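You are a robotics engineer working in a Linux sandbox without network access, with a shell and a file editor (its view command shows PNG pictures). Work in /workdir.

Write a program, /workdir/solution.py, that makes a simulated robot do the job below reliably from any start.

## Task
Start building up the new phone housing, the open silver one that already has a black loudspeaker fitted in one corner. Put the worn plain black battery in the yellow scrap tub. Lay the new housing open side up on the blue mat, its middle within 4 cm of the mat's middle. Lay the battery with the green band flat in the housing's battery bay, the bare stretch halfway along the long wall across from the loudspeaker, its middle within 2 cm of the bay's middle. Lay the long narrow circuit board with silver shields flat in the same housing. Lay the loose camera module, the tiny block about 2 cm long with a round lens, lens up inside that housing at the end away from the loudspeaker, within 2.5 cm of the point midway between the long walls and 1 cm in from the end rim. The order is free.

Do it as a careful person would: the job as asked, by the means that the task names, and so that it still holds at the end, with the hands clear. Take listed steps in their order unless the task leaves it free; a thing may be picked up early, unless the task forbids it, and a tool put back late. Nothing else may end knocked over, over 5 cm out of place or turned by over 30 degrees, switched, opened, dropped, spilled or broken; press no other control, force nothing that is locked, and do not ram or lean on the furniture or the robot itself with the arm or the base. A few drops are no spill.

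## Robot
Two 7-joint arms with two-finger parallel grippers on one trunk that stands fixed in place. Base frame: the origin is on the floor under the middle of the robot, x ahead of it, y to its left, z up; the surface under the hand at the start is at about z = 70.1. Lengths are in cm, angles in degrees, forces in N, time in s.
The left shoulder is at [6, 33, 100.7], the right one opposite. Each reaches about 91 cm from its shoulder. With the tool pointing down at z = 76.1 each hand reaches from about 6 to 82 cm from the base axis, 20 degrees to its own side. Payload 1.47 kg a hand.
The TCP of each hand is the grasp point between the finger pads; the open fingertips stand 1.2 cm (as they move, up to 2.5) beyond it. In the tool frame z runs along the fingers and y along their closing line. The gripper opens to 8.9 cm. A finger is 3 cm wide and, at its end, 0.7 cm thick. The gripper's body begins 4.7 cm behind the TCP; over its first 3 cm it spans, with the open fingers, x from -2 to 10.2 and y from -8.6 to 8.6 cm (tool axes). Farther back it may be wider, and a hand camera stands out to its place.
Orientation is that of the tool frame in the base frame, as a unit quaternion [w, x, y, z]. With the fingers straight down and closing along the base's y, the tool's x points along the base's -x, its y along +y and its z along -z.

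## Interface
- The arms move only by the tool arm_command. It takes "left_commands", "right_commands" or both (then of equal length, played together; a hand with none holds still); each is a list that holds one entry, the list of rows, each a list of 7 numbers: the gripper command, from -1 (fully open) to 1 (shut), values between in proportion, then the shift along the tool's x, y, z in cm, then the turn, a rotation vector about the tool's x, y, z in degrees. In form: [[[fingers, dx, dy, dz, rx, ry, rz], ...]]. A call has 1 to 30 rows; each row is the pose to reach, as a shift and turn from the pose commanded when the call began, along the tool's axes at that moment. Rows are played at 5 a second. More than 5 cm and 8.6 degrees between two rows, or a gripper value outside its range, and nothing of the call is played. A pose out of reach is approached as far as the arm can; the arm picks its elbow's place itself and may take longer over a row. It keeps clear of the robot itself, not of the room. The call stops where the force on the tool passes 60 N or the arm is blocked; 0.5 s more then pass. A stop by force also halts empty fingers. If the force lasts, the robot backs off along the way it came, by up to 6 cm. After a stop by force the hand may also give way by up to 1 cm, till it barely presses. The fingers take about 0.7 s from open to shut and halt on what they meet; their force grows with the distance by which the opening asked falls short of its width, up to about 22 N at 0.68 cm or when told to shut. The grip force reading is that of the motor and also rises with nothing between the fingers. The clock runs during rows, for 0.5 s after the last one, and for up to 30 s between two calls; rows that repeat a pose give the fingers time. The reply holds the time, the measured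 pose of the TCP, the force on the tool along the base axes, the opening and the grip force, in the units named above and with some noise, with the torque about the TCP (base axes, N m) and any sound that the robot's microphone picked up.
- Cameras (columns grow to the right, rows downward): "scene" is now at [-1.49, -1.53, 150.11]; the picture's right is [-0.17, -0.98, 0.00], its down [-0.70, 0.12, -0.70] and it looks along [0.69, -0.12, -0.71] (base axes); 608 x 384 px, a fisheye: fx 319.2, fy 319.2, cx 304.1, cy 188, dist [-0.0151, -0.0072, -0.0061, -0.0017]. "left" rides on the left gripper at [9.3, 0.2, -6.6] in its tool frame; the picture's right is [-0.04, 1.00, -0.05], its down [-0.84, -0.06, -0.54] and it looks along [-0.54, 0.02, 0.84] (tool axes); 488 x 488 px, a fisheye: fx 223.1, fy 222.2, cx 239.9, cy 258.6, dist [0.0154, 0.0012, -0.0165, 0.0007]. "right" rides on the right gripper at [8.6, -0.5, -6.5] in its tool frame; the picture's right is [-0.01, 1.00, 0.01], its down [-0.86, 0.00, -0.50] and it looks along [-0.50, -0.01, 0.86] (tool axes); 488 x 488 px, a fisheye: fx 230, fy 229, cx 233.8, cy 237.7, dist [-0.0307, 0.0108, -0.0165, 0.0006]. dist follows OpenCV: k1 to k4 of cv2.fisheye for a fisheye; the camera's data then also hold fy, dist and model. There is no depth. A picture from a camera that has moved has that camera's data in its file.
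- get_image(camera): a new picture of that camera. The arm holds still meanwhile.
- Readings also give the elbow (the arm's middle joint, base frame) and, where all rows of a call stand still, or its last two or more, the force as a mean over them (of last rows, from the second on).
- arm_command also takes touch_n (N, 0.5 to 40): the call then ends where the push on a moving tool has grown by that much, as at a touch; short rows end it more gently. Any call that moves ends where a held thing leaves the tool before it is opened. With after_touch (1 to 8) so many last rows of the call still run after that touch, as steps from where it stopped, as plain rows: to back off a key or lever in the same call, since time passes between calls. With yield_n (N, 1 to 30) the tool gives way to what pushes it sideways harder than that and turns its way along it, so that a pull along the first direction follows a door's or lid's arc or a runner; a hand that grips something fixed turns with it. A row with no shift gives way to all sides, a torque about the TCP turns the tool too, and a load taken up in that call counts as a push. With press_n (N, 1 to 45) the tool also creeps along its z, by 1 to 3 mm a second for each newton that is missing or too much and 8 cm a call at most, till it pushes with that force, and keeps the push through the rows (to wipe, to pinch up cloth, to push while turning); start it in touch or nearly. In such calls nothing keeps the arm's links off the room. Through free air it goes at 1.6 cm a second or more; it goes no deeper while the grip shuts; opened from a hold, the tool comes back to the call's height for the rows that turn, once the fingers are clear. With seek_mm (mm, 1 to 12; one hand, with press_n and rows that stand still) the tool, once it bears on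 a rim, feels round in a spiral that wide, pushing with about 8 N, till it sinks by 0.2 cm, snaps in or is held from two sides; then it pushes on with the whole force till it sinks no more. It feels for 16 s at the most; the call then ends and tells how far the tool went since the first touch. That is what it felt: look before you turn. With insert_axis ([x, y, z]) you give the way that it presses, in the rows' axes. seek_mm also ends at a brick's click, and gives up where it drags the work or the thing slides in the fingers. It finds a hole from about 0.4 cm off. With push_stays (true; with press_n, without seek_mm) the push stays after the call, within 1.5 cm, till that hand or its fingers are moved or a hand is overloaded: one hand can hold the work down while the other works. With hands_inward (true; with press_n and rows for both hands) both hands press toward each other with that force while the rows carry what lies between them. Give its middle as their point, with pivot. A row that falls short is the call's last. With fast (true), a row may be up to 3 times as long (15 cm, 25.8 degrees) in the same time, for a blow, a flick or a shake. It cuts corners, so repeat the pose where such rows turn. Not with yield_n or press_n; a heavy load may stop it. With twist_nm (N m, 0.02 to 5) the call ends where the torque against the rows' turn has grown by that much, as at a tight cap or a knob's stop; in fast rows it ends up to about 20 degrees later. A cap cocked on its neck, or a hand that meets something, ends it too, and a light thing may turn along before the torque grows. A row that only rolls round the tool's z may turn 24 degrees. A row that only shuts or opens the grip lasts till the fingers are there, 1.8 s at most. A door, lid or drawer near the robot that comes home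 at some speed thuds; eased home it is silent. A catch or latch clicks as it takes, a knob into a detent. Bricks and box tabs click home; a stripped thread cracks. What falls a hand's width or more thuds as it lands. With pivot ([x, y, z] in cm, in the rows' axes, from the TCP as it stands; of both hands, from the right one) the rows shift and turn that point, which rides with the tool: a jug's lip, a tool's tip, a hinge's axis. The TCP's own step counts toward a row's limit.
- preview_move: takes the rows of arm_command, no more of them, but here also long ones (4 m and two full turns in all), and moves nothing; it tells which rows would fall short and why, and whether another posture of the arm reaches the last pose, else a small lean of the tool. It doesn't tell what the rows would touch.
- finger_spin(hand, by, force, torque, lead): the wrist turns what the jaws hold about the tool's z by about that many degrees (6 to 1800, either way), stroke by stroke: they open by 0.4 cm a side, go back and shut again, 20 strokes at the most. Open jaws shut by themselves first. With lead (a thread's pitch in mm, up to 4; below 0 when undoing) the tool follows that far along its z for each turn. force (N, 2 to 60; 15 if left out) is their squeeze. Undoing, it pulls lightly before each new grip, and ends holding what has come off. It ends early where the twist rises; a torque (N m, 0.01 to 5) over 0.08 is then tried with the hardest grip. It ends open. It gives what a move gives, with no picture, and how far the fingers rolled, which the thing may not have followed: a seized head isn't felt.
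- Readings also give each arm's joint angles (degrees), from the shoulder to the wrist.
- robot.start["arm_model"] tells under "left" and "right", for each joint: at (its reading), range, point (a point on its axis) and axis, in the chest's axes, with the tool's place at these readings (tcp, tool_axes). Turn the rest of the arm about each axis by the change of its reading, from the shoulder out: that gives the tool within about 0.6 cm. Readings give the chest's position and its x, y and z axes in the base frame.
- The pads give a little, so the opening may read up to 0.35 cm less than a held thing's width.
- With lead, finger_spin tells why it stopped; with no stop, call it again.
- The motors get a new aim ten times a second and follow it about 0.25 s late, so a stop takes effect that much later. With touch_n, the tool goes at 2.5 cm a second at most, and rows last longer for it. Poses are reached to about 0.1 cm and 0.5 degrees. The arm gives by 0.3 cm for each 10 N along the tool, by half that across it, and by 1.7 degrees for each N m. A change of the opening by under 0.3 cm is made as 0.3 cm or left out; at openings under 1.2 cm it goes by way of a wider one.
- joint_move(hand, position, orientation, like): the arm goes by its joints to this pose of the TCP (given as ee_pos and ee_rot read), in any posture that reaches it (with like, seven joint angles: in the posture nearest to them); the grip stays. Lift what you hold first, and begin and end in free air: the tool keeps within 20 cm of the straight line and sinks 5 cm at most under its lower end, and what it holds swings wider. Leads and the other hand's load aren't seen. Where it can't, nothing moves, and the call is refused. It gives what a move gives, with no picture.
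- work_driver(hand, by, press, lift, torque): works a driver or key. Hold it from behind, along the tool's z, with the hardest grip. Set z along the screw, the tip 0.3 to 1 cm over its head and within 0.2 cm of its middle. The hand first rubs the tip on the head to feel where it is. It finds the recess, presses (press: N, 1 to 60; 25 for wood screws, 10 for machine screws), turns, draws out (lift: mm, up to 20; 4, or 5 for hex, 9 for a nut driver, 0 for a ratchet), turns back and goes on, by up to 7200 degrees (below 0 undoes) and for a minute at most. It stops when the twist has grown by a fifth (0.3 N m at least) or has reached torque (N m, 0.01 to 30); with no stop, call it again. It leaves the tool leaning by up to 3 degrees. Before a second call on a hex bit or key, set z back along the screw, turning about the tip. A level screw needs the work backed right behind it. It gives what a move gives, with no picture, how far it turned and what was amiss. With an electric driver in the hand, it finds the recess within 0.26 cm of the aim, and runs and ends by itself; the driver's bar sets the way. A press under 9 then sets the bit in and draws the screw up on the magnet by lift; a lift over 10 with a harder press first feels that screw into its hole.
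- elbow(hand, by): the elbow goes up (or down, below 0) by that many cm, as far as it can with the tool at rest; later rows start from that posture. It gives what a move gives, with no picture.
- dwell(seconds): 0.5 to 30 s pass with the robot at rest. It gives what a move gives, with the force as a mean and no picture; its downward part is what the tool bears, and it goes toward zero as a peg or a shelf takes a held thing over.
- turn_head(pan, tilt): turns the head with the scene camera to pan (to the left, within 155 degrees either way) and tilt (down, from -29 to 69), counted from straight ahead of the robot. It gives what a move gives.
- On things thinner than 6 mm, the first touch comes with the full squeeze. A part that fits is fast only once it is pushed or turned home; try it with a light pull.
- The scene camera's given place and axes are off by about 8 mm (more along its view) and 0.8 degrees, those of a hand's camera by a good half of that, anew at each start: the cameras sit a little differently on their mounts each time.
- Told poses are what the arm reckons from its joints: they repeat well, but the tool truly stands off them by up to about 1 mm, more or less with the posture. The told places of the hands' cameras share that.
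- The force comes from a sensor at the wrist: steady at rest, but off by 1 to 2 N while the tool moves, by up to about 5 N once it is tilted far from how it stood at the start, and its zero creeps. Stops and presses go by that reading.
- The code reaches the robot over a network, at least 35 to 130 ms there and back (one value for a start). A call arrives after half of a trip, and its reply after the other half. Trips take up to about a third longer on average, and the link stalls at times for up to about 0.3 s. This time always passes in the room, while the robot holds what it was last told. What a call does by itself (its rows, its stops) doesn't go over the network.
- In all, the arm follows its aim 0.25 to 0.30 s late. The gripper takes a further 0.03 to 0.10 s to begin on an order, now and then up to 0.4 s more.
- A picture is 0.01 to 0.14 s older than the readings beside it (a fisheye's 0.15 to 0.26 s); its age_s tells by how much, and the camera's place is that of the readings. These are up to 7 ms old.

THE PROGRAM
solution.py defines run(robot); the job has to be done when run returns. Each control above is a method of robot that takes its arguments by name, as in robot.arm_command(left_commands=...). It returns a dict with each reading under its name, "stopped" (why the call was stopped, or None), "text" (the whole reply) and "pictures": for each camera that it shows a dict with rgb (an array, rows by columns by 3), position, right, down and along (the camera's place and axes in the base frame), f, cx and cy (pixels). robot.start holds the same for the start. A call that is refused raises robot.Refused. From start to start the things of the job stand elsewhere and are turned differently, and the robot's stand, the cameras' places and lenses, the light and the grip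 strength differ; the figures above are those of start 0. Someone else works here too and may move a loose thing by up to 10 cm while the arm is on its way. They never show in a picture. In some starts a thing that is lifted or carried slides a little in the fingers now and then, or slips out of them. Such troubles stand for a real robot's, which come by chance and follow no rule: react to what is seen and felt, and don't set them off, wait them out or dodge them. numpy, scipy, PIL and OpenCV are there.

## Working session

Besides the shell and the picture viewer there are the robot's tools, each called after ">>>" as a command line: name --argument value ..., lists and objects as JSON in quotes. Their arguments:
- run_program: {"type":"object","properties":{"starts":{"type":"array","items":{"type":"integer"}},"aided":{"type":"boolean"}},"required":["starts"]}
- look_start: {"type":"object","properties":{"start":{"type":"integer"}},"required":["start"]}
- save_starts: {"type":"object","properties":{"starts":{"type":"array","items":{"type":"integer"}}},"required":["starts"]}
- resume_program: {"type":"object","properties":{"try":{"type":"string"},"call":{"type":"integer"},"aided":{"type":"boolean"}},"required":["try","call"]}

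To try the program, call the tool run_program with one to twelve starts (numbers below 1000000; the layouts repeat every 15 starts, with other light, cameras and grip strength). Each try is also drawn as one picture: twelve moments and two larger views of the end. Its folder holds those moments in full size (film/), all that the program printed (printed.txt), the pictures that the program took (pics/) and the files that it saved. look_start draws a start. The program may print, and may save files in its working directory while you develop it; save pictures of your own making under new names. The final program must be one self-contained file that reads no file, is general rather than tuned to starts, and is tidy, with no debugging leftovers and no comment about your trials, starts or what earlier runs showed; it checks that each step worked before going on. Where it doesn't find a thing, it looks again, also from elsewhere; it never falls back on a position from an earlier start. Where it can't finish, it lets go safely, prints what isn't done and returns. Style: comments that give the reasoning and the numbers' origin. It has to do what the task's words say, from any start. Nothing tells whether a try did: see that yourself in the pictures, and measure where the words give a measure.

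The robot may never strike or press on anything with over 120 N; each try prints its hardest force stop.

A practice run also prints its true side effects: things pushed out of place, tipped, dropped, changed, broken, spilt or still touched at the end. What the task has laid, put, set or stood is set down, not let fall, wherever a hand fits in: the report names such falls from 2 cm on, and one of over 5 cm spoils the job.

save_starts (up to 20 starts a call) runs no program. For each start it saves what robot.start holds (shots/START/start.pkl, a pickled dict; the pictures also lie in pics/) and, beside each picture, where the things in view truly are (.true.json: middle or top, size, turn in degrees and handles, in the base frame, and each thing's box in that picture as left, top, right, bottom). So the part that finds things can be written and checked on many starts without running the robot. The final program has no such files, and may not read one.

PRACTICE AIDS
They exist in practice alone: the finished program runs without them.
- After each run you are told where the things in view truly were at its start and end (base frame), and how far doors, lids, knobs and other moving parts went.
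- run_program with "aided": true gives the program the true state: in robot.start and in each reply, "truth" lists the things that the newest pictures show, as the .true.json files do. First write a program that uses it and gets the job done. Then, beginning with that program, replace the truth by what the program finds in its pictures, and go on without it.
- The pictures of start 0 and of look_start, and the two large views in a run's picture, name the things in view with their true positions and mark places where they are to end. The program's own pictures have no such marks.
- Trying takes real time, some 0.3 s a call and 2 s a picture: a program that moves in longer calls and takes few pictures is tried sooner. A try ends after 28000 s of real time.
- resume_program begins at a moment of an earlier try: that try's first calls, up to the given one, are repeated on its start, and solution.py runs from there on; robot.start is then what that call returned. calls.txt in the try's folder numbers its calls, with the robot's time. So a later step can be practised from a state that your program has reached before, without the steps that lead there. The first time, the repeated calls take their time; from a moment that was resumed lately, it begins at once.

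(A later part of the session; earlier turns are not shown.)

>>> run_program --starts '[4]' --aided true

```text
start 4: the program crashed; ended at 57 s after 24 calls; force stops 0; side effects: none; picture: runs/013_start4/film.png
truly, at the start (base frame, cm): worn phone battery middle [50.9, -8.4, 71.2], turned 65.0 degrees; scrap tub top [68.8, -34.9, 71.1], turned 79.0 degrees; new phone housing middle [45.9, 21.5, 74.2], turned -87.0 degrees; blue silicone mat middle [49.6, 4.0, 71.0], turned -98.0 degrees; new phone battery middle [73.9, -11.7, 70.9], turned -103.0 degrees; new housing battery bay top [45.2, 22.7, 74.0], turned -87.0 degrees; logic board middle [72.1, 0.3, 70.9], turned -138.0 degrees; new housing bracket seat top [52.6, 22.2, 74.0], turned -87.0 degrees; cracked loudspeaker middle [40.7, 18.9, 74.1], turned -87.0 degrees; new charging board middle [38.8, 22.1, 74.1], turned -87.0 degrees; tool case lid middle [47.0, 20.8, 73.7], turned to -0.0 degrees (shut 0.0, open 178.0); brass screwdriver with a blue ring middle [45.3, -14.0, 71.7], turned -84.0 degrees; faceted driver swivel cap middle [41.6, 18.7, 71.8], turned to 0.0 degrees (shut 0.0, open 360.0); faceted silver screwdriver middle [47.8, 19.6, 71.8], turned -82.0 degrees; tweezer leg middle [37.2, -16.0, 71.6], turned to -0.0 degrees (shut 0.0, open 3.0); clear tool case middle [47.0, 20.9, 72.1], turned -88.0 degrees
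truly, at the end (base frame, cm): worn phone battery middle [50.9, -8.4, 71.2], turned 65.0 degrees; scrap tub top [68.8, -34.9, 71.1], turned 79.0 degrees; new phone housing middle [45.9, 21.5, 74.2], turned -87.0 degrees; blue silicone mat middle [49.6, 4.0, 71.0], turned -98.0 degrees; new phone battery middle [73.9, -11.7, 70.9], turned -103.0 degrees; new housing battery bay top [45.2, 22.7, 74.0], turned -87.0 degrees; logic board middle [72.1, 0.3, 70.9], turned -138.0 degrees; new housing bracket seat top [52.6, 22.2, 74.0], turned -87.0 degrees; brass screwdriver with a black ring middle [39.1, 9.0, 71.6], turned -27.0 degrees; small red and white brush middle [50.6, 17.1, 71.6], turned 92.0 degrees; black ringed driver swivel cap middle [36.3, 3.5, 71.7], turned to -0.0 degrees (shut 0.0, open 360.0); bamboo probe stick middle [50.5, 17.8, 71.5], turned 94.0 degrees; faceted silver screwdriver middle [47.8, 19.6, 71.8], turned -82.0 degrees; vibration motor middle [61.2, -1.3, 71.2], turned -87.0 degrees; cracked loudspeaker middle [40.7, 18.9, 74.1], turned -87.0 degrees; faceted driver swivel cap middle [41.6, 18.7, 71.8], turned to 0.0 degrees (shut 0.0, open 360.0)
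truly, parts that move: tool case lid turns from 0 (shut) to 178 (open) degrees: -0 at the start, -0 to -0 on the way, -0 at the end; faceted driver swivel cap turns from 0 (shut) to 360 (open) degrees: 0 at the start, 0 to 0 on the way, 0 at the end; tweezer leg turns from 0 (shut) to 3 (open) degrees: -0 at the start, -0 to -0 on the way, -0 at the end; black ringed driver swivel cap turns from 0 (shut) to 360 (open) degrees: -0 at the start, -0 to -0 on the way, -0 at the end
Traceback (most recent call last):
  File "solution.py", line 1387, in run
    try: globals().get('_test',_run)(_Proxy(robot))
         ~~~~~~~~~~~~~~~~~~~~~~~~~~~^^^^^^^^^^^^^^^
  File "solution.py", line 1401, in _test
    down(w,5,lean)
    ~~~~^^^^^^^^^^
  File "solution.py", line 1399, in down
    job.travel(arm,raised(t,2),w); arm.feel(raised(t,1.5)); st('free'); arm.feel(t,0.5); st(f'touch w{w} roll{roll} lean{lean}')
    ~~~~~~~~~~^^^^^^^^^^^^^^^^^^^
  File "solution.py", line 855, in travel
    arm.rise(self.clear_height)
    ~~~~~~~~^^^^^^^^^^^^^^^^^^^
  File "solution.py", line 709, in rise
    self.move(raised(self.tool, lack), stride=1.5)
    ~~~~~~~~~^^^^^^^^^^^^^^^^^^^^^^^^^^^^^^^^^^^^^
  File "solution.py", line 682, in move
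    raise Setback(stopped or f"the {self.side} hand fell short")
<run_path>.Setback: stopped in row 3 (left hand): the held thing left the tool; the commanded pose is now the measured one
```

```bash
cd /workdir/runs; grep -h 'RES\|   !\|REFUSED' 013_start*/log.txt | cut -c5-210
```

```text
 29.7 RES free [48.36  5.07 74.75  4.82 -0.01 -8.03] F [-0.2  0.1 -0.1] M [-0.01  0.04 -0.  ] None
 33.6 RES touch w5.3 roll5 lean0 [48.41  5.02 73.5   4.72 -0.12 -8.15] F [0.2 0.5 1.4] M [-0.06  0.03  0.01] None
 36.7 RES yield1 press8 [48.41  4.77 73.2   3.   -0.13 -8.03] F [-0.4 -1.8  6.8] M [-0.21 -0.03  0.  ] None
 39.7 RES yield1 press8 [48.42  4.76 73.16  2.29  0.05 -8.26] F [-0.2 -0.6  8.1] M [-0.04  0.04 -0.  ] None
 45.4 RES free [48.31  5.04 74.69  4.94  0.01 -8.15] F [0.  0.  0.1] M [-0.01  0.01 -0.  ] None
 49.0 RES touch w5.3 roll5 lean0 [48.4   5.03 73.51  4.94 -0.02 -7.57] F [0.4 0.8 1.4] M [-0.06  0.04 -0.01] None
 52.6 RES yield3 press12 [48.5   4.68 73.06  4.15 -0.16 -8.26] F [-2.3 -1.9 13.1] M [ 0.   -0.11  0.06] None
 55.6 RES yield3 press12 [48.51  4.72 73.07  4.15 -0.16 -8.26] F [-1.7 -2.1 11.6] M [-0.07 -0.1   0.06] None
 56.8    ! stopped in row 3 (left hand): the held thing left the tool; the commanded pose is now the measured one
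```

```bash
cd /workdir && ls && cat dev/build.sh && wc -l src/*.py && cat src/20_arms.py
```

```text
__pycache__
dev
pics
runs
shots
solution.py
src
src_v009
start0
view
#!/bin/bash
# build.sh [dev [extra.py]]
cd /workdir; cat src/[0-8]*.py > solution.py
if [ "$1" = dev ]; then cat src/90_dev.py $2 >> solution.py; fi
python3 -m py_compile solution.py && wc -l solution.py
  377 src/10_vision.py
  200 src/12_things.py
  174 src/20_arms.py
  547 src/30_job.py
   91 src/90_dev.py
 1389 total


# -------------------------------------------------------------------------------------- arms

class Setback(Exception):
    """Something went wrong that a fresh look and another try may put right."""


WIDEST = 8.9
POINT_DOWN = np.diag([1.0, -1.0, -1.0])
CAMERA = np.array([9.0, 0.0, -6.6])  # roughly, in the tool frame; only for choosing viewpoints


def aimed(heading, lean=0.0):
    """Fingers down and the camera toward `heading`; `lean` swings the fingertips that way."""
    return turn(heading * UP) @ POINT_DOWN @ turn([0, lean, 0])


def raised(pose, by):
    return level(0, 0, by) @ pose


def tip_height(tool, opening):
    return apply(tool, [[x, 0, fingertip(opening)] for x in (-1.5, 1.5)])[:, 2].min()


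def holding(grip, flip, lean):
    """The tool's pose in a part's frame, with the fingertips level with its underside.
    A leaning finger meets a thin part only with its lowest corner, so the more it leans,
    the nearer to the gripping point that corner is put."""
    rotation = aimed(0, lean)
    corner = np.array([-np.interp(lean, [0, 10, 30], [1.5, 0.6, 0.15]), 0, 0])
    tool = frame(corner - rotation @ [-1.5, 0, fingertip(grip.width)], rotation)
    return level(grip.u, grip.v, 0, grip.yaw + flip) @ tool


class Arm:
    def __init__(self, robot, side):
        self.robot, self.side, self.reading = robot, side, robot.start
        self.outward = 1 if side == "left" else -1
        self.shoulder = np.array(robot.start["chest position"]) + [6, 33 * self.outward, 0]
        # Out of the other arm's way and of the head camera's view of the bench.
        self.rest = frame([32, 38 * self.outward, 103], aimed(0))
        self.asked = self.opening
        self.mount = np.zeros(6)

    @property
    def tool(self):
        w, x, y, z = self.reading[f"{self.side}_ee_rot"]
        return frame(self.reading[f"{self.side}_ee_pos"], Rotation.from_quat([x, y, z, w]).as_matrix())

    @property
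    def opening(self):
        return self.reading[f"{self.side}_opening"]

    @property
    def moment(self):
        return np.array(self.reading[f"{self.side}_moment"])

    def radial(self, pose):
        return bearing(place_of(pose) - self.shoulder)

    def coordinates(self, tool):
        """Place, lean (two numbers) and heading. The last joint can't pass the heading at
        which the camera faces the shoulder, so that is where the heading wraps."""
        upright = tool[:3, :3] @ POINT_DOWN
        _, _, z, w = Rotation.from_matrix(upright).as_quat()
        heading = self.radial(tool) + wrap(2 * bearing([w, z]) - self.radial(tool))
        lean = Rotation.from_matrix(turn(-heading * UP) @ upright).as_rotvec(degrees=True)
        return np.r_[place_of(tool), lean[:2], heading]

    def strain(self, tool):
        """How awkward a pose is, infinite if out of reach. The wrist lies 24.7 cm behind the
        TCP and 7.6 cm aside, and at most 65 cm from the shoulder (from the arm's model)."""
        reach = apply(tool, [0, 0, -24.7]) - self.shoulder
        along = reach @ tool[:3, 2]
        stretch = np.hypot(along, np.linalg.norm(reach - along * tool[:3, 2]) - 7.6)
        twist = abs(wrap(yaw_of(tool) - self.radial(tool)))
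        return stretch / 20 + twist / 40 if 22 < stretch < 64 and twist < 150 else np.inf

    def command(self, rows, **options):
        fingers = float(np.clip(1 - 2 * self.asked / WIDEST, -1, 1))
        rows = [[fingers, *map(float, row)] for row in rows]
        self.reading = self.robot.arm_command(**{f"{self.side}_commands": [rows]}, **options)
        return self.reading["stopped"]

    def follow(self, goal, shares, **options):
        """Goes by these shares of the way to `goal`, one a row. Gives why it stopped, if it did."""
        begin, end = self.coordinates(self.tool), self.coordinates(goal)
        path = [frame(c[:3], turn(c[5] * UP) @ turn([c[3], c[4], 0]) @ POINT_DOWN)
                for c in begin + np.outer(shares, end - begin)]
        for first in range(0, len(path), 30):
            steps = [within(self.tool, pose) for pose in path[first:first + 30]]
            stopped = self.command([[*place_of(step), *Rotation.from_matrix(step[:3, :3]).as_rotvec(degrees=True)]
                                    for step in steps], **options)
            if stopped:
                return stopped
        return None

    def move(self, goal, stride=4.0, **options):
        way = self.coordinates(goal) - self.coordinates(self.tool)
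        rows = int(max(np.linalg.norm(way[:3]) / stride, np.linalg.norm(way[3:]) / 7)) + 1
        stopped = self.follow(goal, np.arange(1, rows + 1) / rows, **options)
        if stopped or apart(self.tool, goal) > 1:
            raise Setback(stopped or f"the {self.side} hand fell short")

    def feel(self, goal, beyond=0.0):
        """Goes straight to `goal`, and `beyond` it, or to the first touch; the last 8 mm go
        slowly, as a stop takes effect late. Gives how far short of `goal` it ended."""
        way = place_of(goal) - place_of(self.tool)
        way /= np.linalg.norm(way)
        end = level(*(way * beyond)) @ goal
        slow = np.arange(0, 0.8 + beyond, 0.12) if beyond else [0]
        for _ in range(4):  # 3 N is little over the sensor's noise: a true touch repeats
            begin = place_of(self.tool)
            length = max((place_of(end) - begin) @ way, 0.01)
            to_go = np.r_[slow, np.arange(slow[-1] + 0.4, length, 0.4)][::-1]
            stopped = self.follow(end, 1 - to_go[to_go < length] / length, touch_n=3)
            short = (place_of(goal) - place_of(self.tool)) @ way
            if not stopped or short < 0.1 or (place_of(self.tool) - begin) @ way < 0.1:
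                break
        return short

    def set_opening(self, width):
        self.asked = width
        self.command([[0] * 6] * 3)

    def rise(self, floor):
        """Straight up till the fingertips are at least at the height `floor`."""
        lack = floor - tip_height(self.tool, self.opening)
        if lack > 0.3:
            self.move(raised(self.tool, lack), stride=1.5)

    def unfold(self):
        """Into the posture that all later moves begin from: elbow up, camera outward."""
        x, y, z, w = Rotation.from_matrix(self.rest[:3, :3]).as_quat().tolist()
        self.reading = self.robot.joint_move(hand=self.side, position=place_of(self.rest).tolist(),
                                             orientation=[w, x, y, z], like=[0, -20, 0, 125, 0, 75, 0])

    def draw_back(self):
        """From the start pose toward the own shoulder, without turning the tool."""
        shift = apply(np.linalg.inv(self.tool), [38, 26 * self.outward, 103])
        rows = min(int(np.linalg.norm(shift) / 3) + 1, 30)
        self.command([[*(shift * row / rows), 0, 0, 0] for row in range(1, rows + 1)])

    def lift_elbow(self):
        """Left to itself the elbow sinks outward, toward whatever stands beside the work."""
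        elbow = self.reading[f"{self.side}_elbow"] - self.shoulder
        if elbow @ turn(self.radial(self.tool) * UP)[:, 1] * self.outward > 6:
            self.reading = self.robot.elbow(hand=self.side, by=20)

    def viewpoint(self, eye, floor, heading=None, lean=12):
        """A tool pose with the camera as near to `eye` as reach and the fingertips allow."""
        eye = np.array(eye, float)
        radial = bearing(eye - self.shoulder)
        for _ in range(40):
            rotation = aimed(radial if heading is None else heading, lean)
            tool = frame(eye - rotation @ CAMERA, rotation)
            tool = raised(tool, max(0, floor - tip_height(tool, WIDEST)))
            if np.isfinite(self.strain(tool)):
                return tool
            too_far = np.linalg.norm(eye - self.shoulder) > 55
            if too_far and lean < 35:
                lean += 4
            else:
                eye += turn(radial * UP) @ [-1.5 if too_far else 1.5, 0, 0]
        raise Setback("no viewpoint is within reach")

    def picture(self):
        self.reading = self.robot.dwell(seconds=0.5)  # pictures are up to 0.26 s old
        view = View(self.side, self.robot.get_image(camera=self.side)["pictures"][self.side])
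        view.mount(self.mount)
        view.hide_gripper(self.tool, self.opening)
        return view
```

```bash
cd /workdir && sed -n 1,420p src/30_job.py
```

```text
# ---------------------------------------------------------------------------- inside the housing

FLOOR = 0.06       # top of the housing's floor (felt)
WALL = 0.66        # top of its walls (felt)
BAY = (-0.67, 1.25)       # middle of the bare stretch across from the loudspeaker
MODULE_SPOT = (6.9, 0.0)  # midway between the long walls, 1 cm in from the end rim

# Where the parts go (u, v, yaws), sharing out the play evenly. The board's strip runs from the
# loudspeaker along that wall and its head across the end. The module lies crosswise between
# that head and the battery, 1.9 cm from its spot: nearer to it, screw bosses would tilt it.
SLOTS = {MODULE: (5.0, -0.05, (90, -90)), BOARD: (2.25, -1.42, (0,)), NEW_BATTERY: (-1.0, 1.15, (0, 180))}

# What a part must not lie on (u0, u1, v0, v1): four walls, loudspeaker and charging board.
FITTINGS = ((-30, 30, 3.6, 30), (-30, 30, -30, -3.6), (7.45, 30, -30, 30), (-30, -6.4, -30, 30),
            (-7.6, -3.05, -3.6, -1.45))


def slots(part, housing):
    u, v, yaws = SLOTS[part]
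    return [housing @ level(u, v, FLOOR, yaw) for yaw in yaws]


def rectangle(pose, u0, u1, v0, v1):
    return apply(pose, [[u0, v0, 0], [u1, v0, 0], [u1, v1, 0], [u0, v1, 0]])[:, :2].astype(np.float32)


def footprint(part, pose, inset=0.0):
    return [rectangle(pose, p.u0 + inset, p.u1 - inset, p.v0 + inset, p.v1 - inset)
            for p in part.body]


def overlap(these, those):
    return any(cv2.intersectConvexConvex(a, b)[0] > 1e-3 for a in these for b in those)


def inside(points, pose, length, width):
    local = apply(np.linalg.inv(pose), points)
    return (np.abs(local[..., 0]) < length / 2) & (np.abs(local[..., 1]) < width / 2)


# --------------------------------------------------------------------------------------- job

BENCH_GUESS = 70.1    # as told, give or take about 1 cm; only to begin looking and feeling
MAT_THICKNESS = 0.25  # felt
PRELOAD = 0.12        # the arm gives 0.3 cm for 10 N, so this much past a touch bears with 4 N
SURE = {HOUSING: 0.5, BOARD: 0.6, MODULE: 0.7, NEW_BATTERY: 0.75, WORN_BATTERY: 0.75}
SURE_OUTLINE = 0.82

# Survey views for the left hand, mirrored for the right: the camera's place from the mat's
# middle, heading and lean. They cover the bench, and their widely differing headings and leans
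# are what shows up a camera's mounting error.
SURVEY = ((0, 15, 28, -10, 25), (24, 12, 27, -10, 35), (10, 8, 22, 55, 5),
          (10, 0, 24, -80, 10), (6, 10, 22, -140, 0), (26, 0, 26, -20, 35))


@dataclass
class Load:
    arm: Arm
    part: Part
    grip: Grip
    hold: np.ndarray    # the tool's pose in the part's frame
    origin: np.ndarray  # where the part was taken
    photo: tuple        # (view, pose) of it as the fingers closed

    @property
    def pose(self):
        return self.arm.tool @ np.linalg.inv(self.hold)


class Job:
    def __init__(self, robot):
        self.robot = robot
        self.arms = [Arm(robot, "left"), Arm(robot, "right")]
        self.bench = BENCH_GUESS
        self.mat = self.mat_size = self.tub = self.tub_size = None
        self.overview = []     # the survey's views
        self.close = None      # (place, views) of the last close look, till something is touched
        self.seen = {}         # part: where it was last seen or let go
        self.misses = {}       # grip that didn't hold the part at hand: way away from the hindrance
        self.load = None

    # ........................................................................ getting about

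    @property
    def clear_height(self):
        """Empty fingers travel over the tub, the tallest thing among the parts."""
        return self.bench + TUB_HEIGHT + 2.2

    def nearest_arm(self, place):
        return min(self.arms, key=lambda arm: np.linalg.norm(place_of(place) - arm.shoulder))

    def park(self, arm):
        if apart(arm.tool, arm.rest) > 2:
            arm.rise(self.clear_height)
            arm.move(arm.rest)

    def travel(self, arm, tool, opening):
        """Brings an empty hand to a pose, or over it if it lies low."""
        for other in self.arms:
            if other is not arm:
                self.park(other)
        arm.rise(self.clear_height)
        if apart(arm.tool, tool) > 12:
            arm.lift_elbow()
        arm.asked = opening
        arm.move(raised(tool, max(0, self.clear_height - tip_height(tool, opening))))

    # .............................................................................. looking

    def prepare(self):
        for arm in self.arms:
            arm.draw_back()
        for arm in self.arms:
            arm.unfold()
        for scene in self.look_about():
            found = find_mat([scene], BENCH_GUESS)
            if found:
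                break
        else:
            raise Setback("the blue mat isn't to be seen")
        self.mat, *self.mat_size = found
        self.feel_mat(scene)
        for shift in (0, 4, -4):
            self.survey(shift)
            mounts = calibrate(self.overview, self.mat @ level(9, 0))
            if mounts:
                break
        else:
            raise Setback("the hand cameras' pictures don't agree")
        for arm in self.arms:
            arm.mount = mounts[arm.side]
        self.mat, *self.mat_size = find_mat(self.overview, self.mat[2, 3]) or (self.mat, *self.mat_size)

    def feel_mat(self, scene):
        spot = self.free_places(self.clutter([scene]), 8, 8)[0]
        arm = self.nearest_arm(spot)
        tool = spot @ holding(Grip(0, 0, 0, 2), 0, 0)
        self.travel(arm, raised(tool, 8), 2)
        if arm.feel(raised(tool, 1.5), beyond=3.5) < -3.3:
            raise Setback("the mat isn't to be felt")
        self.mat[2, 3] = tip_height(arm.tool, arm.opening)
        self.bench = self.mat[2, 3] - MAT_THICKNESS

    def survey(self, shift):
        self.overview = []
        for arm in self.arms:
            for x, y, z, heading, lean in SURVEY:
                eye = apply(self.mat, [x + shift, (y + shift) * arm.outward, z])
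                self.travel(arm, arm.viewpoint(eye, self.clear_height, heading * arm.outward, lean), WIDEST)
                self.overview.append(arm.picture())

    def look_about(self):
        """The head camera's views of the bench, past the resting hands."""
        for pan, tilt in ((0, 52), (25, 58), (-25, 58)):
            for arm in self.arms:
                self.park(arm)
            self.robot.turn_head(pan=pan, tilt=tilt)
            self.robot.dwell(seconds=0.5)
            yield View("scene", self.robot.get_image(camera="scene")["pictures"]["scene"])

    def look_down(self, place, height, beyond=0.0):
        arm = self.nearest_arm(place)
        eye = place_of(place) + turn(arm.radial(place) * UP) @ [beyond, 0, height]
        self.travel(arm, arm.viewpoint(eye, self.clear_height), WIDEST)
        return arm.picture()

    def look_closely(self, place, tolerance=6):
        """Two views from 17 cm up and 7 cm apart, which also tell height and tilt."""
        if self.close is None or apart(self.close[0], place) > tolerance:
            first, arm = self.look_down(place, 17, beyond=2.5), self.nearest_arm(place)
            arm.move(level(*(turn(arm.radial(place) * UP) @ [-7, 0, 0])) @ arm.tool)
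            self.close = place, [first, arm.picture()]
        return self.close[1]

    def on_mat(self, points, inset=0.0):
        return inside(points, self.mat, *(size - 2 * inset for size in self.mat_size))

    def clutter(self, views):
        """Points on and round the mat that aren't bare mat."""
        points = apply(self.mat, Sheet(self.mat_size[0] + 30, self.mat_size[1] + 30, 0.25).points)
        taken = (colour_share(is_blue, views, points) < 0.5).astype(np.uint8)
        return points[cv2.morphologyEx(taken, cv2.MORPH_OPEN, np.ones((2, 2), np.uint8)) > 0]

    def free_places(self, clutter, length, width, yaws=(0,), reach=20):
        """Poses on the mat with the least clutter in a box of this size, middlemost first."""
        steps = np.linspace(-reach, reach, 21 if reach > 5 else 5)
        places = [self.mat @ level(x, y, 0, yaw) for x, y in sorted(product(steps, steps), key=np.linalg.norm)
                  for yaw in yaws if np.hypot(x, y) <= reach]
        near = clutter[self.on_mat(clutter, -2)]
        counts = [inside(near, place, length, width).sum() if self.on_mat(place_of(place)) else np.inf
                  for place in places]
        return [place for place, count in zip(places, counts) if count <= min(counts) + 2]

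    def candidates(self, part, views, centre, length, width):
        """Poses worth a closer look. A part may lie up to 3 cm up, on the tool case's lid."""
        for height in (3, 0, 1.5) if centre[2, 3] > self.bench + 1.5 else (0, 3, 1.5):
            plane = level(*centre[:2, 3], self.mat[2, 3] + height)
            found = search(part, views, plane, length, width, 60 if part is MODULE else 4)
            if part is HOUSING:  # once filled, it is known by its outline and its loudspeaker alone
                score, pose = search(part.outline, views, plane, length, width, 1)[0]
                found += [(score, pose @ level(0, 0, 0, flip)) for flip in (0, 180) if score > SURE_OUTLINE]
            for score, pose in sorted(found, key=by_score, reverse=True):
                if score > 0.7 * SURE[part] and has_marks(part, views, pose):
                    yield pose

    def leads(self, part):
        """Places to look for a part: where it was, round that, then all over the bench."""
        everywhere = self.mat @ level(14, -4, 3 * (part is HOUSING)), 66, 84
        if part in self.seen:
            last = self.seen[part]
            yield last
            yield from islice(self.candidates(part, [self.look_down(last, 25)], last, 32, 32), 2)
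        else:
            yield from islice(self.candidates(part, self.overview, *everywhere), 3)
        self.survey(3)
        self.close = None
        yield from islice(self.candidates(part, self.overview, *everywhere), 4)

    def measure(self, part, lead):
        """The part's pose from a close look at a place, or None if it isn't near there."""
        views = self.look_closely(lead)
        for guess in self.candidates(part, views, lead, 20, 20):
            for look, sure in ((part.outline, SURE_OUTLINE), (part, SURE[part])):
                score, pose = fit(look, views, guess, LEVEL)
                if part is not MODULE:
                    tilted_score, tilted = fit(look, views, pose, FREE)
                    if tilt_of(tilted) > 4.5:  # less is lost in the noise
                        score, pose = tilted_score, tilted
                if score > sure and has_marks(part, views, pose) and pose[2, 3] > self.bench - 0.6:
                    return pose
        return None

    def locate(self, part):
        for lead in self.leads(part):
            pose = self.measure(part, lead)
            if pose is not None and apart(pose, self.close[0]) > 6:
                pose = self.measure(part, pose)
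            if pose is not None:
                self.seen[part] = pose
                return pose
        raise Lost(f"{part.name} isn't to be found")

    def tub_leads(self):
        if self.tub is not None:
            yield self.tub
        for scene in self.look_about():
            for pose, _, _ in find_tubs([scene], level(65, 0, self.bench), 130, slack=7)[:2]:
                yield pose

    def locate_tub(self):
        for lead in self.tub_leads():
            for _ in range(3):
                found = find_tubs(self.look_closely(lead, 1.5), lead, 40, slack=3)
                if not found:
                    break
                if apart(found[0][0], lead) < 1.5:  # else look again: from aside it seems too wide
                    self.tub, *self.tub_size = found[0]
                    return
                lead = found[0][0]
        raise Lost("the yellow tub isn't to be found")

    # .............................................................................. judging

    def lies_right(self, part, pose):
        if part is WORN_BATTERY:
            corners = apply(pose, list(product((-5, 5), (-2.1, 2.1), (0,))))
            return inside(corners, self.tub, *self.tub_size).all() and corners[:, 2].max() < self.bench + 3
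        if part is HOUSING:  # 4 cm are allowed; 1 cm is kept for the error of the mat's middle
            return apart(pose, self.mat) < 3 and tilt_of(pose) < 3 and pose[2, 3] < self.mat[2, 3] + 0.4
        housing = self.seen[HOUSING]
        local = within(housing, pose)
        taken = [rectangle(np.eye(4), *fitting) for fitting in FITTINGS]
        for other in SLOTS:
            if other is not part:  # where it lies if it is in already, else where it is to go
                place = self.seen[other] if self.in_housing(other) else slots(other, housing)[0]
                taken += footprint(other, within(housing, place))
        if overlap(footprint(part, local, inset=0.08), taken) or tilt_of(local) > 7 or local[2, 3] > 0.45:
            return False
        if part is MODULE:  # 2.5 cm and 2 cm are allowed, less a margin for measuring
            return apart(local, level(*MODULE_SPOT)) < 2.3
        return part is BOARD or apart(local, level(*BAY)) < 1.7

    def in_housing(self, part):
        return part in self.seen and inside(place_of(self.seen[part]), self.seen[HOUSING],
                                            HOUSING.length, HOUSING.width)

    # ............................................................................. handling

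    def plan(self, pose, goals, grips):
        """The easiest (arm, grip, tool in the part's frame, goal) that reaches both ends.
        Leaning the hand gains up to 12 cm of reach, but holds a thin part by less of the pads."""
        best, least = None, np.inf
        for (rank, grip), flip, lean, arm in product(enumerate(grips), (0, 180), (0, *range(10, 41, 5)), self.arms):
            hold = holding(grip, flip, lean)
            effort = 12 * rank + lean + max(arm.strain(raised(pose @ hold, up)) for up in (0, 7))
            if grip not in self.misses and effort < least:
                for goal in goals:
                    total = effort + max(arm.strain(raised(goal @ hold, up)) for up in (0, 7)) + apart(goal, goals[0])
                    if total < least:
                        best, least = (arm, grip, hold, goal), total
        return best

    def pick(self, part, pose, arm, grip, hold):
        """The parts are 2 to 7 mm thick and the fingertips are rounded, so the open fingers first
        touch what the part lies on, and close while they bear on that."""
        wide = min(grip.width + (0.8 if part is BOARD else 1.1), WIDEST)
        growth = fingertip(grip.width) - fingertip(wide)  # the tips come forward as they close
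        down = pose @ hold @ level(0, 0, growth)
        above = level(*(2 * pose[:3, 2])) @ down
        self.travel(arm, above, wide)
        self.close = None
        unloaded = arm.moment
        blocked = arm.feel(above) > 0.3
        if not blocked:
            view = arm.picture()
            score, now = max((fit(look, [view], pose, LYING) for look in (part, part.outline)), key=by_score)
            if score < 0.6 * SURE[part] or apart(now, pose) > 0.5:
                raise Setback(f"{part.name} is no longer where it was seen")
            blocked = arm.feel(down, beyond=0.45) > part.height + 0.2
        arm.move(raised(arm.tool, -PRELOAD))
        self.misses[grip] = arm.tool[:3, 1] * np.sign((arm.moment - unloaded) @ arm.tool[:3, 0])
        if blocked:
            raise Setback(f"a finger met something beside {part.name}")
        if growth > 0.05:
            arm.move(arm.tool @ level(0, 0, -growth))
        arm.set_opening(max(grip.width - 0.8, 0))  # 0.7 cm short gives the full squeeze
        if abs(arm.opening - grip.width) > 0.3:
            arm.set_opening(wide)
            raise Setback(f"the fingers didn't close on {part.name}")
        self.misses = {}
        self.load = Load(arm, part, grip, hold, pose, (arm.picture(), arm.tool @ np.linalg.inv(hold)))

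    def check_load(self):
        load = self.load
        self.seen[load.part] = level(*load.pose[:2, 3], self.mat[2, 3], yaw_of(load.pose))
        if load.arm.opening < load.grip.width - 0.4:
            self.load = None
            raise Setback(f"{load.part.name} slipped out of the fingers")

    def carry(self, goal, height):
        """Takes the load over `goal` with its underside at `height`."""
        load = self.load
        try:
            if abs(height - load.pose[2, 3]) > 0.3:
                load.arm.move(raised(load.arm.tool, height - load.pose[2, 3]), stride=1)
            load.arm.move(raised(goal, height - goal[2, 3]) @ load.hold, stride=2)
        finally:
            self.check_load()

    def look_at_load(self, view):
        """Allows for the load having slid along the pads or swung between them."""
        load = self.load
        if load.part is MODULE:  # the fingers hide it; it has the most play, and is checked once laid
            return
        along, across = turn(load.grip.yaw * UP).T[:2]
        pivot = np.array([load.grip.u, load.grip.v, load.part.height / 2])
        freedom = np.array([[*along, 0, 0, 0], [*np.cross(pivot, across), *across]])
        starts = [load.pose @ frame(pivot + slid * along, turn(swung * across)) @ level(*-pivot)
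                  for slid, swung in product((0, -0.7, 0.7), (0, -8, 8))]
        # A dark part's edges hardly show over the housing, but its print and its chips do.
        look = {HOUSING: HOUSING.outline, WORN_BATTERY: WORN_BATTERY}.get(load.part, replace(load.part, photo=load.photo))
        score, pose = max((fit(look, [view], start, freedom) for start in starts), key=by_score)
        if score > 0.65 and (apart(pose, load.pose) > 0.2 or tilt_of(within(load.pose, pose)) > 3):
            load.hold = within(pose, load.arm.tool)

    def tub_is_there(self, view):
        """Whether the tub under the load is still where it was measured."""
        shown = (view.clear > 0) & ~silhouette(view, self.load.pose, 10.6, 4.8, 0.4)
        expected = silhouette(view, self.tub, *self.tub_size, TUB_HEIGHT) & shown
        floor = silhouette(view, self.tub, *self.tub_size, 0)  # glare can bleach it
        near = silhouette(view, self.tub, *np.add(self.tub_size, 4), TUB_HEIGHT)
        yellow = is_yellow(view.rgb) & shown & near
        return (yellow & expected & ~floor).sum() > 0.55 * ((yellow | expected) & ~floor).sum()

    def housing_is_there(self, view):
        score, now = fit(HOUSING.outline, [view], self.seen[HOUSING], LYING)
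        return score > 0.6 and apart(now, self.seen[HOUSING]) < 0.4

    def lower(self, goal, gap, beyond=0.3):
        """Lowers the load till it or a finger bears, and lets go if that is within `gap` of `goal`."""
        load = self.load
        short = load.arm.feel(goal @ load.hold, beyond)
        self.check_load()
        if short > gap:
            raise Setback(f"something is in the way of {load.part.name}")
        load.arm.set_opening(load.grip.width + 0.5)
        self.load = None
        load.arm.rise(self.clear_height)

    def put_back(self):
        """Lays a load that can't be delivered where it was taken: that place is known to be free."""
        load = self.load
        over_tub = self.tub is not None and apart(load.pose, self.tub) < 12
        self.carry(load.origin, max(load.pose[2, 3] + 0.5, load.origin[2, 3] + 0.8,
                                    self.bench + (TUB_HEIGHT + 0.9 if over_tub else 3.7)))
        self.lower(load.origin, np.inf)

    def deliver(self, goal, height):
        """The last stretch: over the goal, a look at the load and at what is under it, and down."""
        load = self.load
        self.carry(goal, height)
        hover = raised(goal, height - goal[2, 3] if load.part is WORN_BATTERY else 1.1)
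        if height > hover[2, 3] + 0.3:
            load.arm.feel(hover @ load.hold)
        view = load.arm.picture()
        self.check_load()
        self.look_at_load(view)
        is_there = self.tub_is_there if load.part is WORN_BATTERY else self.housing_is_there
        if load.part is not HOUSING and not is_there(view):
            raise Setback(f"the place for {load.part.name} has moved")
        self.carry(hover, hover[2, 3])
        if load.part is WORN_BATTERY:
            # The knuckles, 4 cm up the fingers, would jam in the rim if they went to the floor.
            self.lower(raised(goal, 1.0), 0.8, beyond=0)
        elif load.part in (BOARD, NEW_BATTERY):
            # Beside a wall there is no room for a finger; going lower it would wedge the wall aside.
            self.lower(raised(goal, WALL), 0.5, beyond=0)
        else:
```

```bash
cd /workdir && sed -n 420,560p src/30_job.py; cat src/90_dev.py
```

```text
        else:
            self.lower(goal, 0.8)

    def slide(self, part, pose, goal):
        """Moves a part without lifting it, by pressing lightly on its top."""
        middle = part.grips[0]
        plan = self.plan(pose, [goal], [Grip(middle.u, middle.v, yaw, 0) for yaw in (0, 45, 90, 135)])
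        if plan is None:
            raise Lost(f"{part.name} is out of reach")
        arm, _, hold, _ = plan
        top = raised(level(*place_of(pose), yaw_of(pose)), part.height)
        self.travel(arm, top @ hold, 0)
        self.close = None
        if abs(arm.feel(top @ hold, beyond=0.6)) > 0.5:
            raise Setback(f"the top of {part.name} isn't where it was seen")
        end = goal @ hold
        arm.move(raised(end, arm.tool[2, 3] - end[2, 3]), stride=0.15, press_n=3)
        self.seen[part] = goal
        arm.rise(self.clear_height)

    def bring(self, part, pose):
        """One move of a part toward its place: straight there if it can be, else by way of the mat."""
        clutter = self.mat_clutter(part, pose) if part in (HOUSING, MODULE) else None
        if part is WORN_BATTERY:
            goals = [self.tub @ level(0, 0, 0.15, yaw) for yaw in (0, 180)]
        elif part is HOUSING:  # along the mat, both hands reach it whichever way a part points
            goals = self.free_places(clutter, 17, 11, (90, 75, 105), reach=2)
        else:
            goals = slots(part, self.seen[HOUSING])
            nearest = min(goals, key=lambda goal: abs(yaw_of(within(goal, pose))))
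            if part is not MODULE and apart(pose, nearest) < 1.2 and abs(yaw_of(within(nearest, pose))) < 12:
                return self.slide(part, pose, nearest)
        # Carried low, a part that slips comes to no harm: just over the 3 cm of the tool case
        # and the small pots, over the tub's rim only where it has to, and lower over bare mat.
        height = max(self.bench + 3.7, pose[2, 3] + 0.8)
        direct = self.plan(pose, goals, part.grips[:3])
        if direct:
            *taking, goal = direct
            way = place_of(goal) - place_of(pose)
            lane = level(*(place_of(pose) + way / 2), bearing(way)), np.linalg.norm(way) + 2, 5
            if part is WORN_BATTERY:
                height = self.bench + TUB_HEIGHT + 0.9
            elif part is MODULE and np.sum(inside(clutter, *lane) & ~inside(clutter, self.seen[HOUSING], 17.5, 9.5)) < 8:
                height = self.mat[2, 3] + FLOOR + 1.1
            self.pick(part, pose, *taking)
            return self.deliver(goal, height)
        places = self.free_places(self.mat_clutter(part, pose), part.length + 2, part.width + 5, (0, 90, 180, 270))
        staged = self.plan(pose, places[:60], part.grips)
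        if staged:
            *taking, goal = staged
            self.pick(part, pose, *taking)
            self.carry(goal, height)
            return self.lower(goal, 1.0)
        arm = self.nearest_arm(pose)
        return self.slide(part, pose, level(*(turn(arm.radial(pose) * UP) @ [-3.5, 0, 0])) @ pose)

    def mat_clutter(self, part, pose):
        clutter = self.clutter([self.look_down(self.mat, 30)])
        return clutter[~inside(clutter, pose, part.length + 1.5, part.width + 1.5)]

    # ............................................................................ the whole

    def settle(self, part):
        """Moves a part till it is seen lying right. Gives whether it had to be touched."""
        for attempt in range(10):
            try:
                if part is WORN_BATTERY:
                    self.locate_tub()
                elif part is not HOUSING and not self.lies_right(HOUSING, self.locate(HOUSING)):
                    self.settle(HOUSING)
                pose = self.locate(part)
                if self.lies_right(part, pose):
                    return attempt > 0
                self.bring(part, pose)
            except (Setback, self.robot.Refused) as setback:
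                print(f"Trying again: {setback}")
                self.close = None
                self.free_hands()
        raise Lost(f"{part.name} wouldn't come to lie right")

    def free_hands(self):
        try:
            if self.load:
                self.put_back()
        except (Setback, self.robot.Refused):
            if self.load:  # it can't go back either: set it down where it is
                self.lower(self.seen[self.load[1]], np.inf, beyond=0.6)


class Lost(Exception):
    """A step can't be done."""


STEPS = {WORN_BATTERY: "putting the worn battery in the scrap tub",
         HOUSING: "laying the new housing on the mat",
         MODULE: "laying the camera module in the housing",
         BOARD: "laying the circuit board in the housing",
         NEW_BATTERY: "laying the new battery in its bay"}


def run(robot):
    job = Job(robot)
    undone = dict.fromkeys(STEPS, "not begun")
    try:
        job.prepare()
        # A step can disturb an earlier one, so all are gone through till none needs a move.
        for _ in range(3):
            touched = False
            for part in STEPS:
                try:
                    touched |= job.settle(part)
                    undone.pop(part, None)
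                except Lost as why:
                    undone[part] = why
            if not touched:
                break
    except (Setback, robot.Refused) as why:
        print(f"Stopping: {why}")
    finally:
        with suppress(Setback, robot.Refused):
            job.free_hands()
        for arm in job.arms:
            with suppress(Setback, robot.Refused):
                job.park(arm)
    for part, why in undone.items():
        print(f"Not done: {STEPS[part]} ({why})")
    if not undone:
        print("Done: all five parts were seen in their places.")


# ======== dev recorder ========
import pickle as _pk, time as _tm, traceback as _tb
_LOG=open('log.txt','w'); _T={}; _S={'n':0,'calls':0,'t':0,'last':None}
np.set_printoptions(precision=2,suppress=True,linewidth=220)
_NM={HOUSING:'new phone housing',BOARD:'logic board',MODULE:'camera module',NEW_BATTERY:'new phone battery',WORN_BATTERY:'worn phone battery'}
def _f(x):
    if isinstance(x,np.ndarray) and x.shape==(4,4): return '<%.2f %.2f %.2f y%.1f t%.1f>'%(*x[:3,3],yaw_of(x),min(tilt_of(x),180-tilt_of(x)))
    if isinstance(x,np.ndarray): return str(x) if x.size<14 else f'arr{x.shape}'
    if isinstance(x,(float,np.floating)): return '%.2f'%x
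    if isinstance(x,Part): return x.name[4:]+'/o'*x.on_blue
    if isinstance(x,Grip): return f'G({x.u},{x.v},{x.yaw},{x.width})'
    if isinstance(x,Arm): return x.side
    if isinstance(x,View): return f'v{getattr(x,"n","?")}'
    if isinstance(x,Job): return ''
    if isinstance(x,dict): return '{'+' '.join(f'{_f(k)}:{_f(v)}' for k,v in x.items())+'}'
    if isinstance(x,(list,tuple)): return '['+' '.join(_f(y) for y in x[:5])+(' ..' if len(x)>5 else '')+']'
    if callable(x): return 'fn'
    return str(x)
def _log(*a): print('%3d %5.1f'%(_S['calls'],_S['t']),*map(_f,a),file=_LOG,flush=True)
def _tp(name):
    t=_T.get(name)
    if t and 'centre' in t: return level(t['centre'][0],t['centre'][1],t['centre'][2]-t['size'][2]/2,t['yaw']+90)
def _err(part,P):
    part=[p for p in _NM if p.name==part.name][0]; T=_tp(_NM.get(part))
    if T is None or P is None: return ''
    d=within(T,P); return 'ERR %s yaw %.1f truetilt %s'%(d[:3,3],wrap(2*yaw_of(d))/2,_T[_NM[part]].get('tilt'))
class _Proxy:
    def __init__(s,r): s._r=r; s.start=r.start; s.Refused=r.Refused; _S['last']=r.start
    def __getattr__(s,k):
        fn=getattr(s._r,k)
        def call(**kw):
            try: r=fn(**kw)
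            except s._r.Refused as e: _log('REFUSED',k,str(e)); raise
            _S['calls']+=1
            for t in r.get('truth') or []: _T[t['name']]=t
            if 'left_ee_pos' in r: _S['last']=r; _S['t']=r['t']
            ex=[l for l in r['text'].split('\n') if l and not l.startswith(('left_','right_','chest','head','t:','taken')) and 'allow' not in l and 'as much as was asked' not in l]
            if k=='get_image':
                c=kw['camera']; p=dict(r['pictures'][c]); p['cam']=c; p['truth']=dict(_T); L=_S['last']
                if c!='scene':
                    w,x,y,z=L[c+'_ee_rot']; p['tool']=(np.array(L[c+'_ee_pos']),Rotation.from_quat([x,y,z,w]).as_matrix()); p['opening']=L[c+'_opening']
                p['rgb']=cv2.imencode('.png',np.ascontiguousarray(p['rgb']))[1]
                _pk.dump(p,open(f'p{_S["n"]:03d}_{c}.pkl','wb')); _S['n']+=1
            elif k!='dwell':
                h=kw.get('hand') or ('left' if 'left_commands' in kw else 'right')
                _log('      .',k[:5],h[0],np.array(r[h+'_ee_pos']),'o',r[h+'_opening'],'F',np.array(r[h+'_ft_force']),'M',np.array(r[h+'_moment']),'el',np.array(r[h+'_elbow']).round(),'J',np.array(r[h+'_joint angles']).round().astype(int))
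            if ex: _log('   !',' | '.join(ex)[:200])
            return r
        return call
def _wrap(owner,name,pre=False):
    fn=owner[name] if isinstance(owner,dict) else getattr(owner,name,None)
    if fn is None: return
    def w(*a,**k):
        if pre: _log('>',name,*a,*k.values())
        t=_tm.process_time(); r=fn(*a,**k)
        if name=='picture': r.n=_S['n']-1; return r
        if name=='calibrate' and r: _pk.dump(r,open('mounts.pkl','wb'))
        if name=='fit':
            if len(a[3])==2: _S.setdefault('inhand',[]).append(r); return r
            if r[0]>0.45 or len(a[3])==3: _log('   fit',a[0],a[1],len(a[3]),'->',r,'moved %.2f'%apart(a[2],r[1]),_err(a[0],r[1]))
            return r
        if name=='look_at_load':
            if _S.get('inhand'):
                b=max(_S.pop('inhand'),key=lambda x:x[0]); _log('   inhand',a[1],b[0],'change',within(_S['exp'],b[1]),_err(_S['part'],b[1]),'| nominal',_err(_S['part'],_S['exp']))
            return r
        if name=='lies_right' and a[1] in SLOTS:
            H,P=_tp(_NM[HOUSING]),_tp(_NM[a[1]])
            _log('= lies_right',a[1],r,'local',within(a[0].seen[HOUSING],a[2]),'true',within(H,P) if H is not None and P is not None else '',_T.get(_NM[a[1]],{}).get('tilt')); return r
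        if name=='plan': a=()
        if not pre: _log('=',name,*a,'->',r,'(%.1fs)'%(_tm.process_time()-t),_err(a[1],r) if name=='locate' else '')
        return r
    def w2(job,*a,**k):
        _S['exp']=job.load.pose; _S['part']=job.load.part; return w(job,*a,**k)
    if isinstance(owner,dict): owner[name]=w
    else: setattr(owner,name,w2 if name=='look_at_load' else w)
for _n in ('fit','calibrate','find_mat','find_tubs'): _wrap(globals(),_n)
for _n in ('locate','lies_right','plan','tub_is_there','housing_is_there','look_at_load'): _wrap(Job,_n)
for _n in ('settle','pick','carry','lower','slide','put_back','survey','roll'): _wrap(Job,_n,True)
for _n in ('feel','picture'): _wrap(Arm,_n)
_run=run
def run(robot):
    import builtins
    def pr(*a,**k):
        builtins.print(*a,**k)
        if 'file' not in k: _log('PRINT',*a)
    globals()['print']=pr
    try: globals().get('_test',_run)(_Proxy(robot))
    except Exception: _log(_tb.format_exc()); raise
    _log('END pics',_S['n'],'cpu',_tm.process_time(),{k:_T[k] for k in ('blue silicone mat','scrap tub') if k in _T})
```

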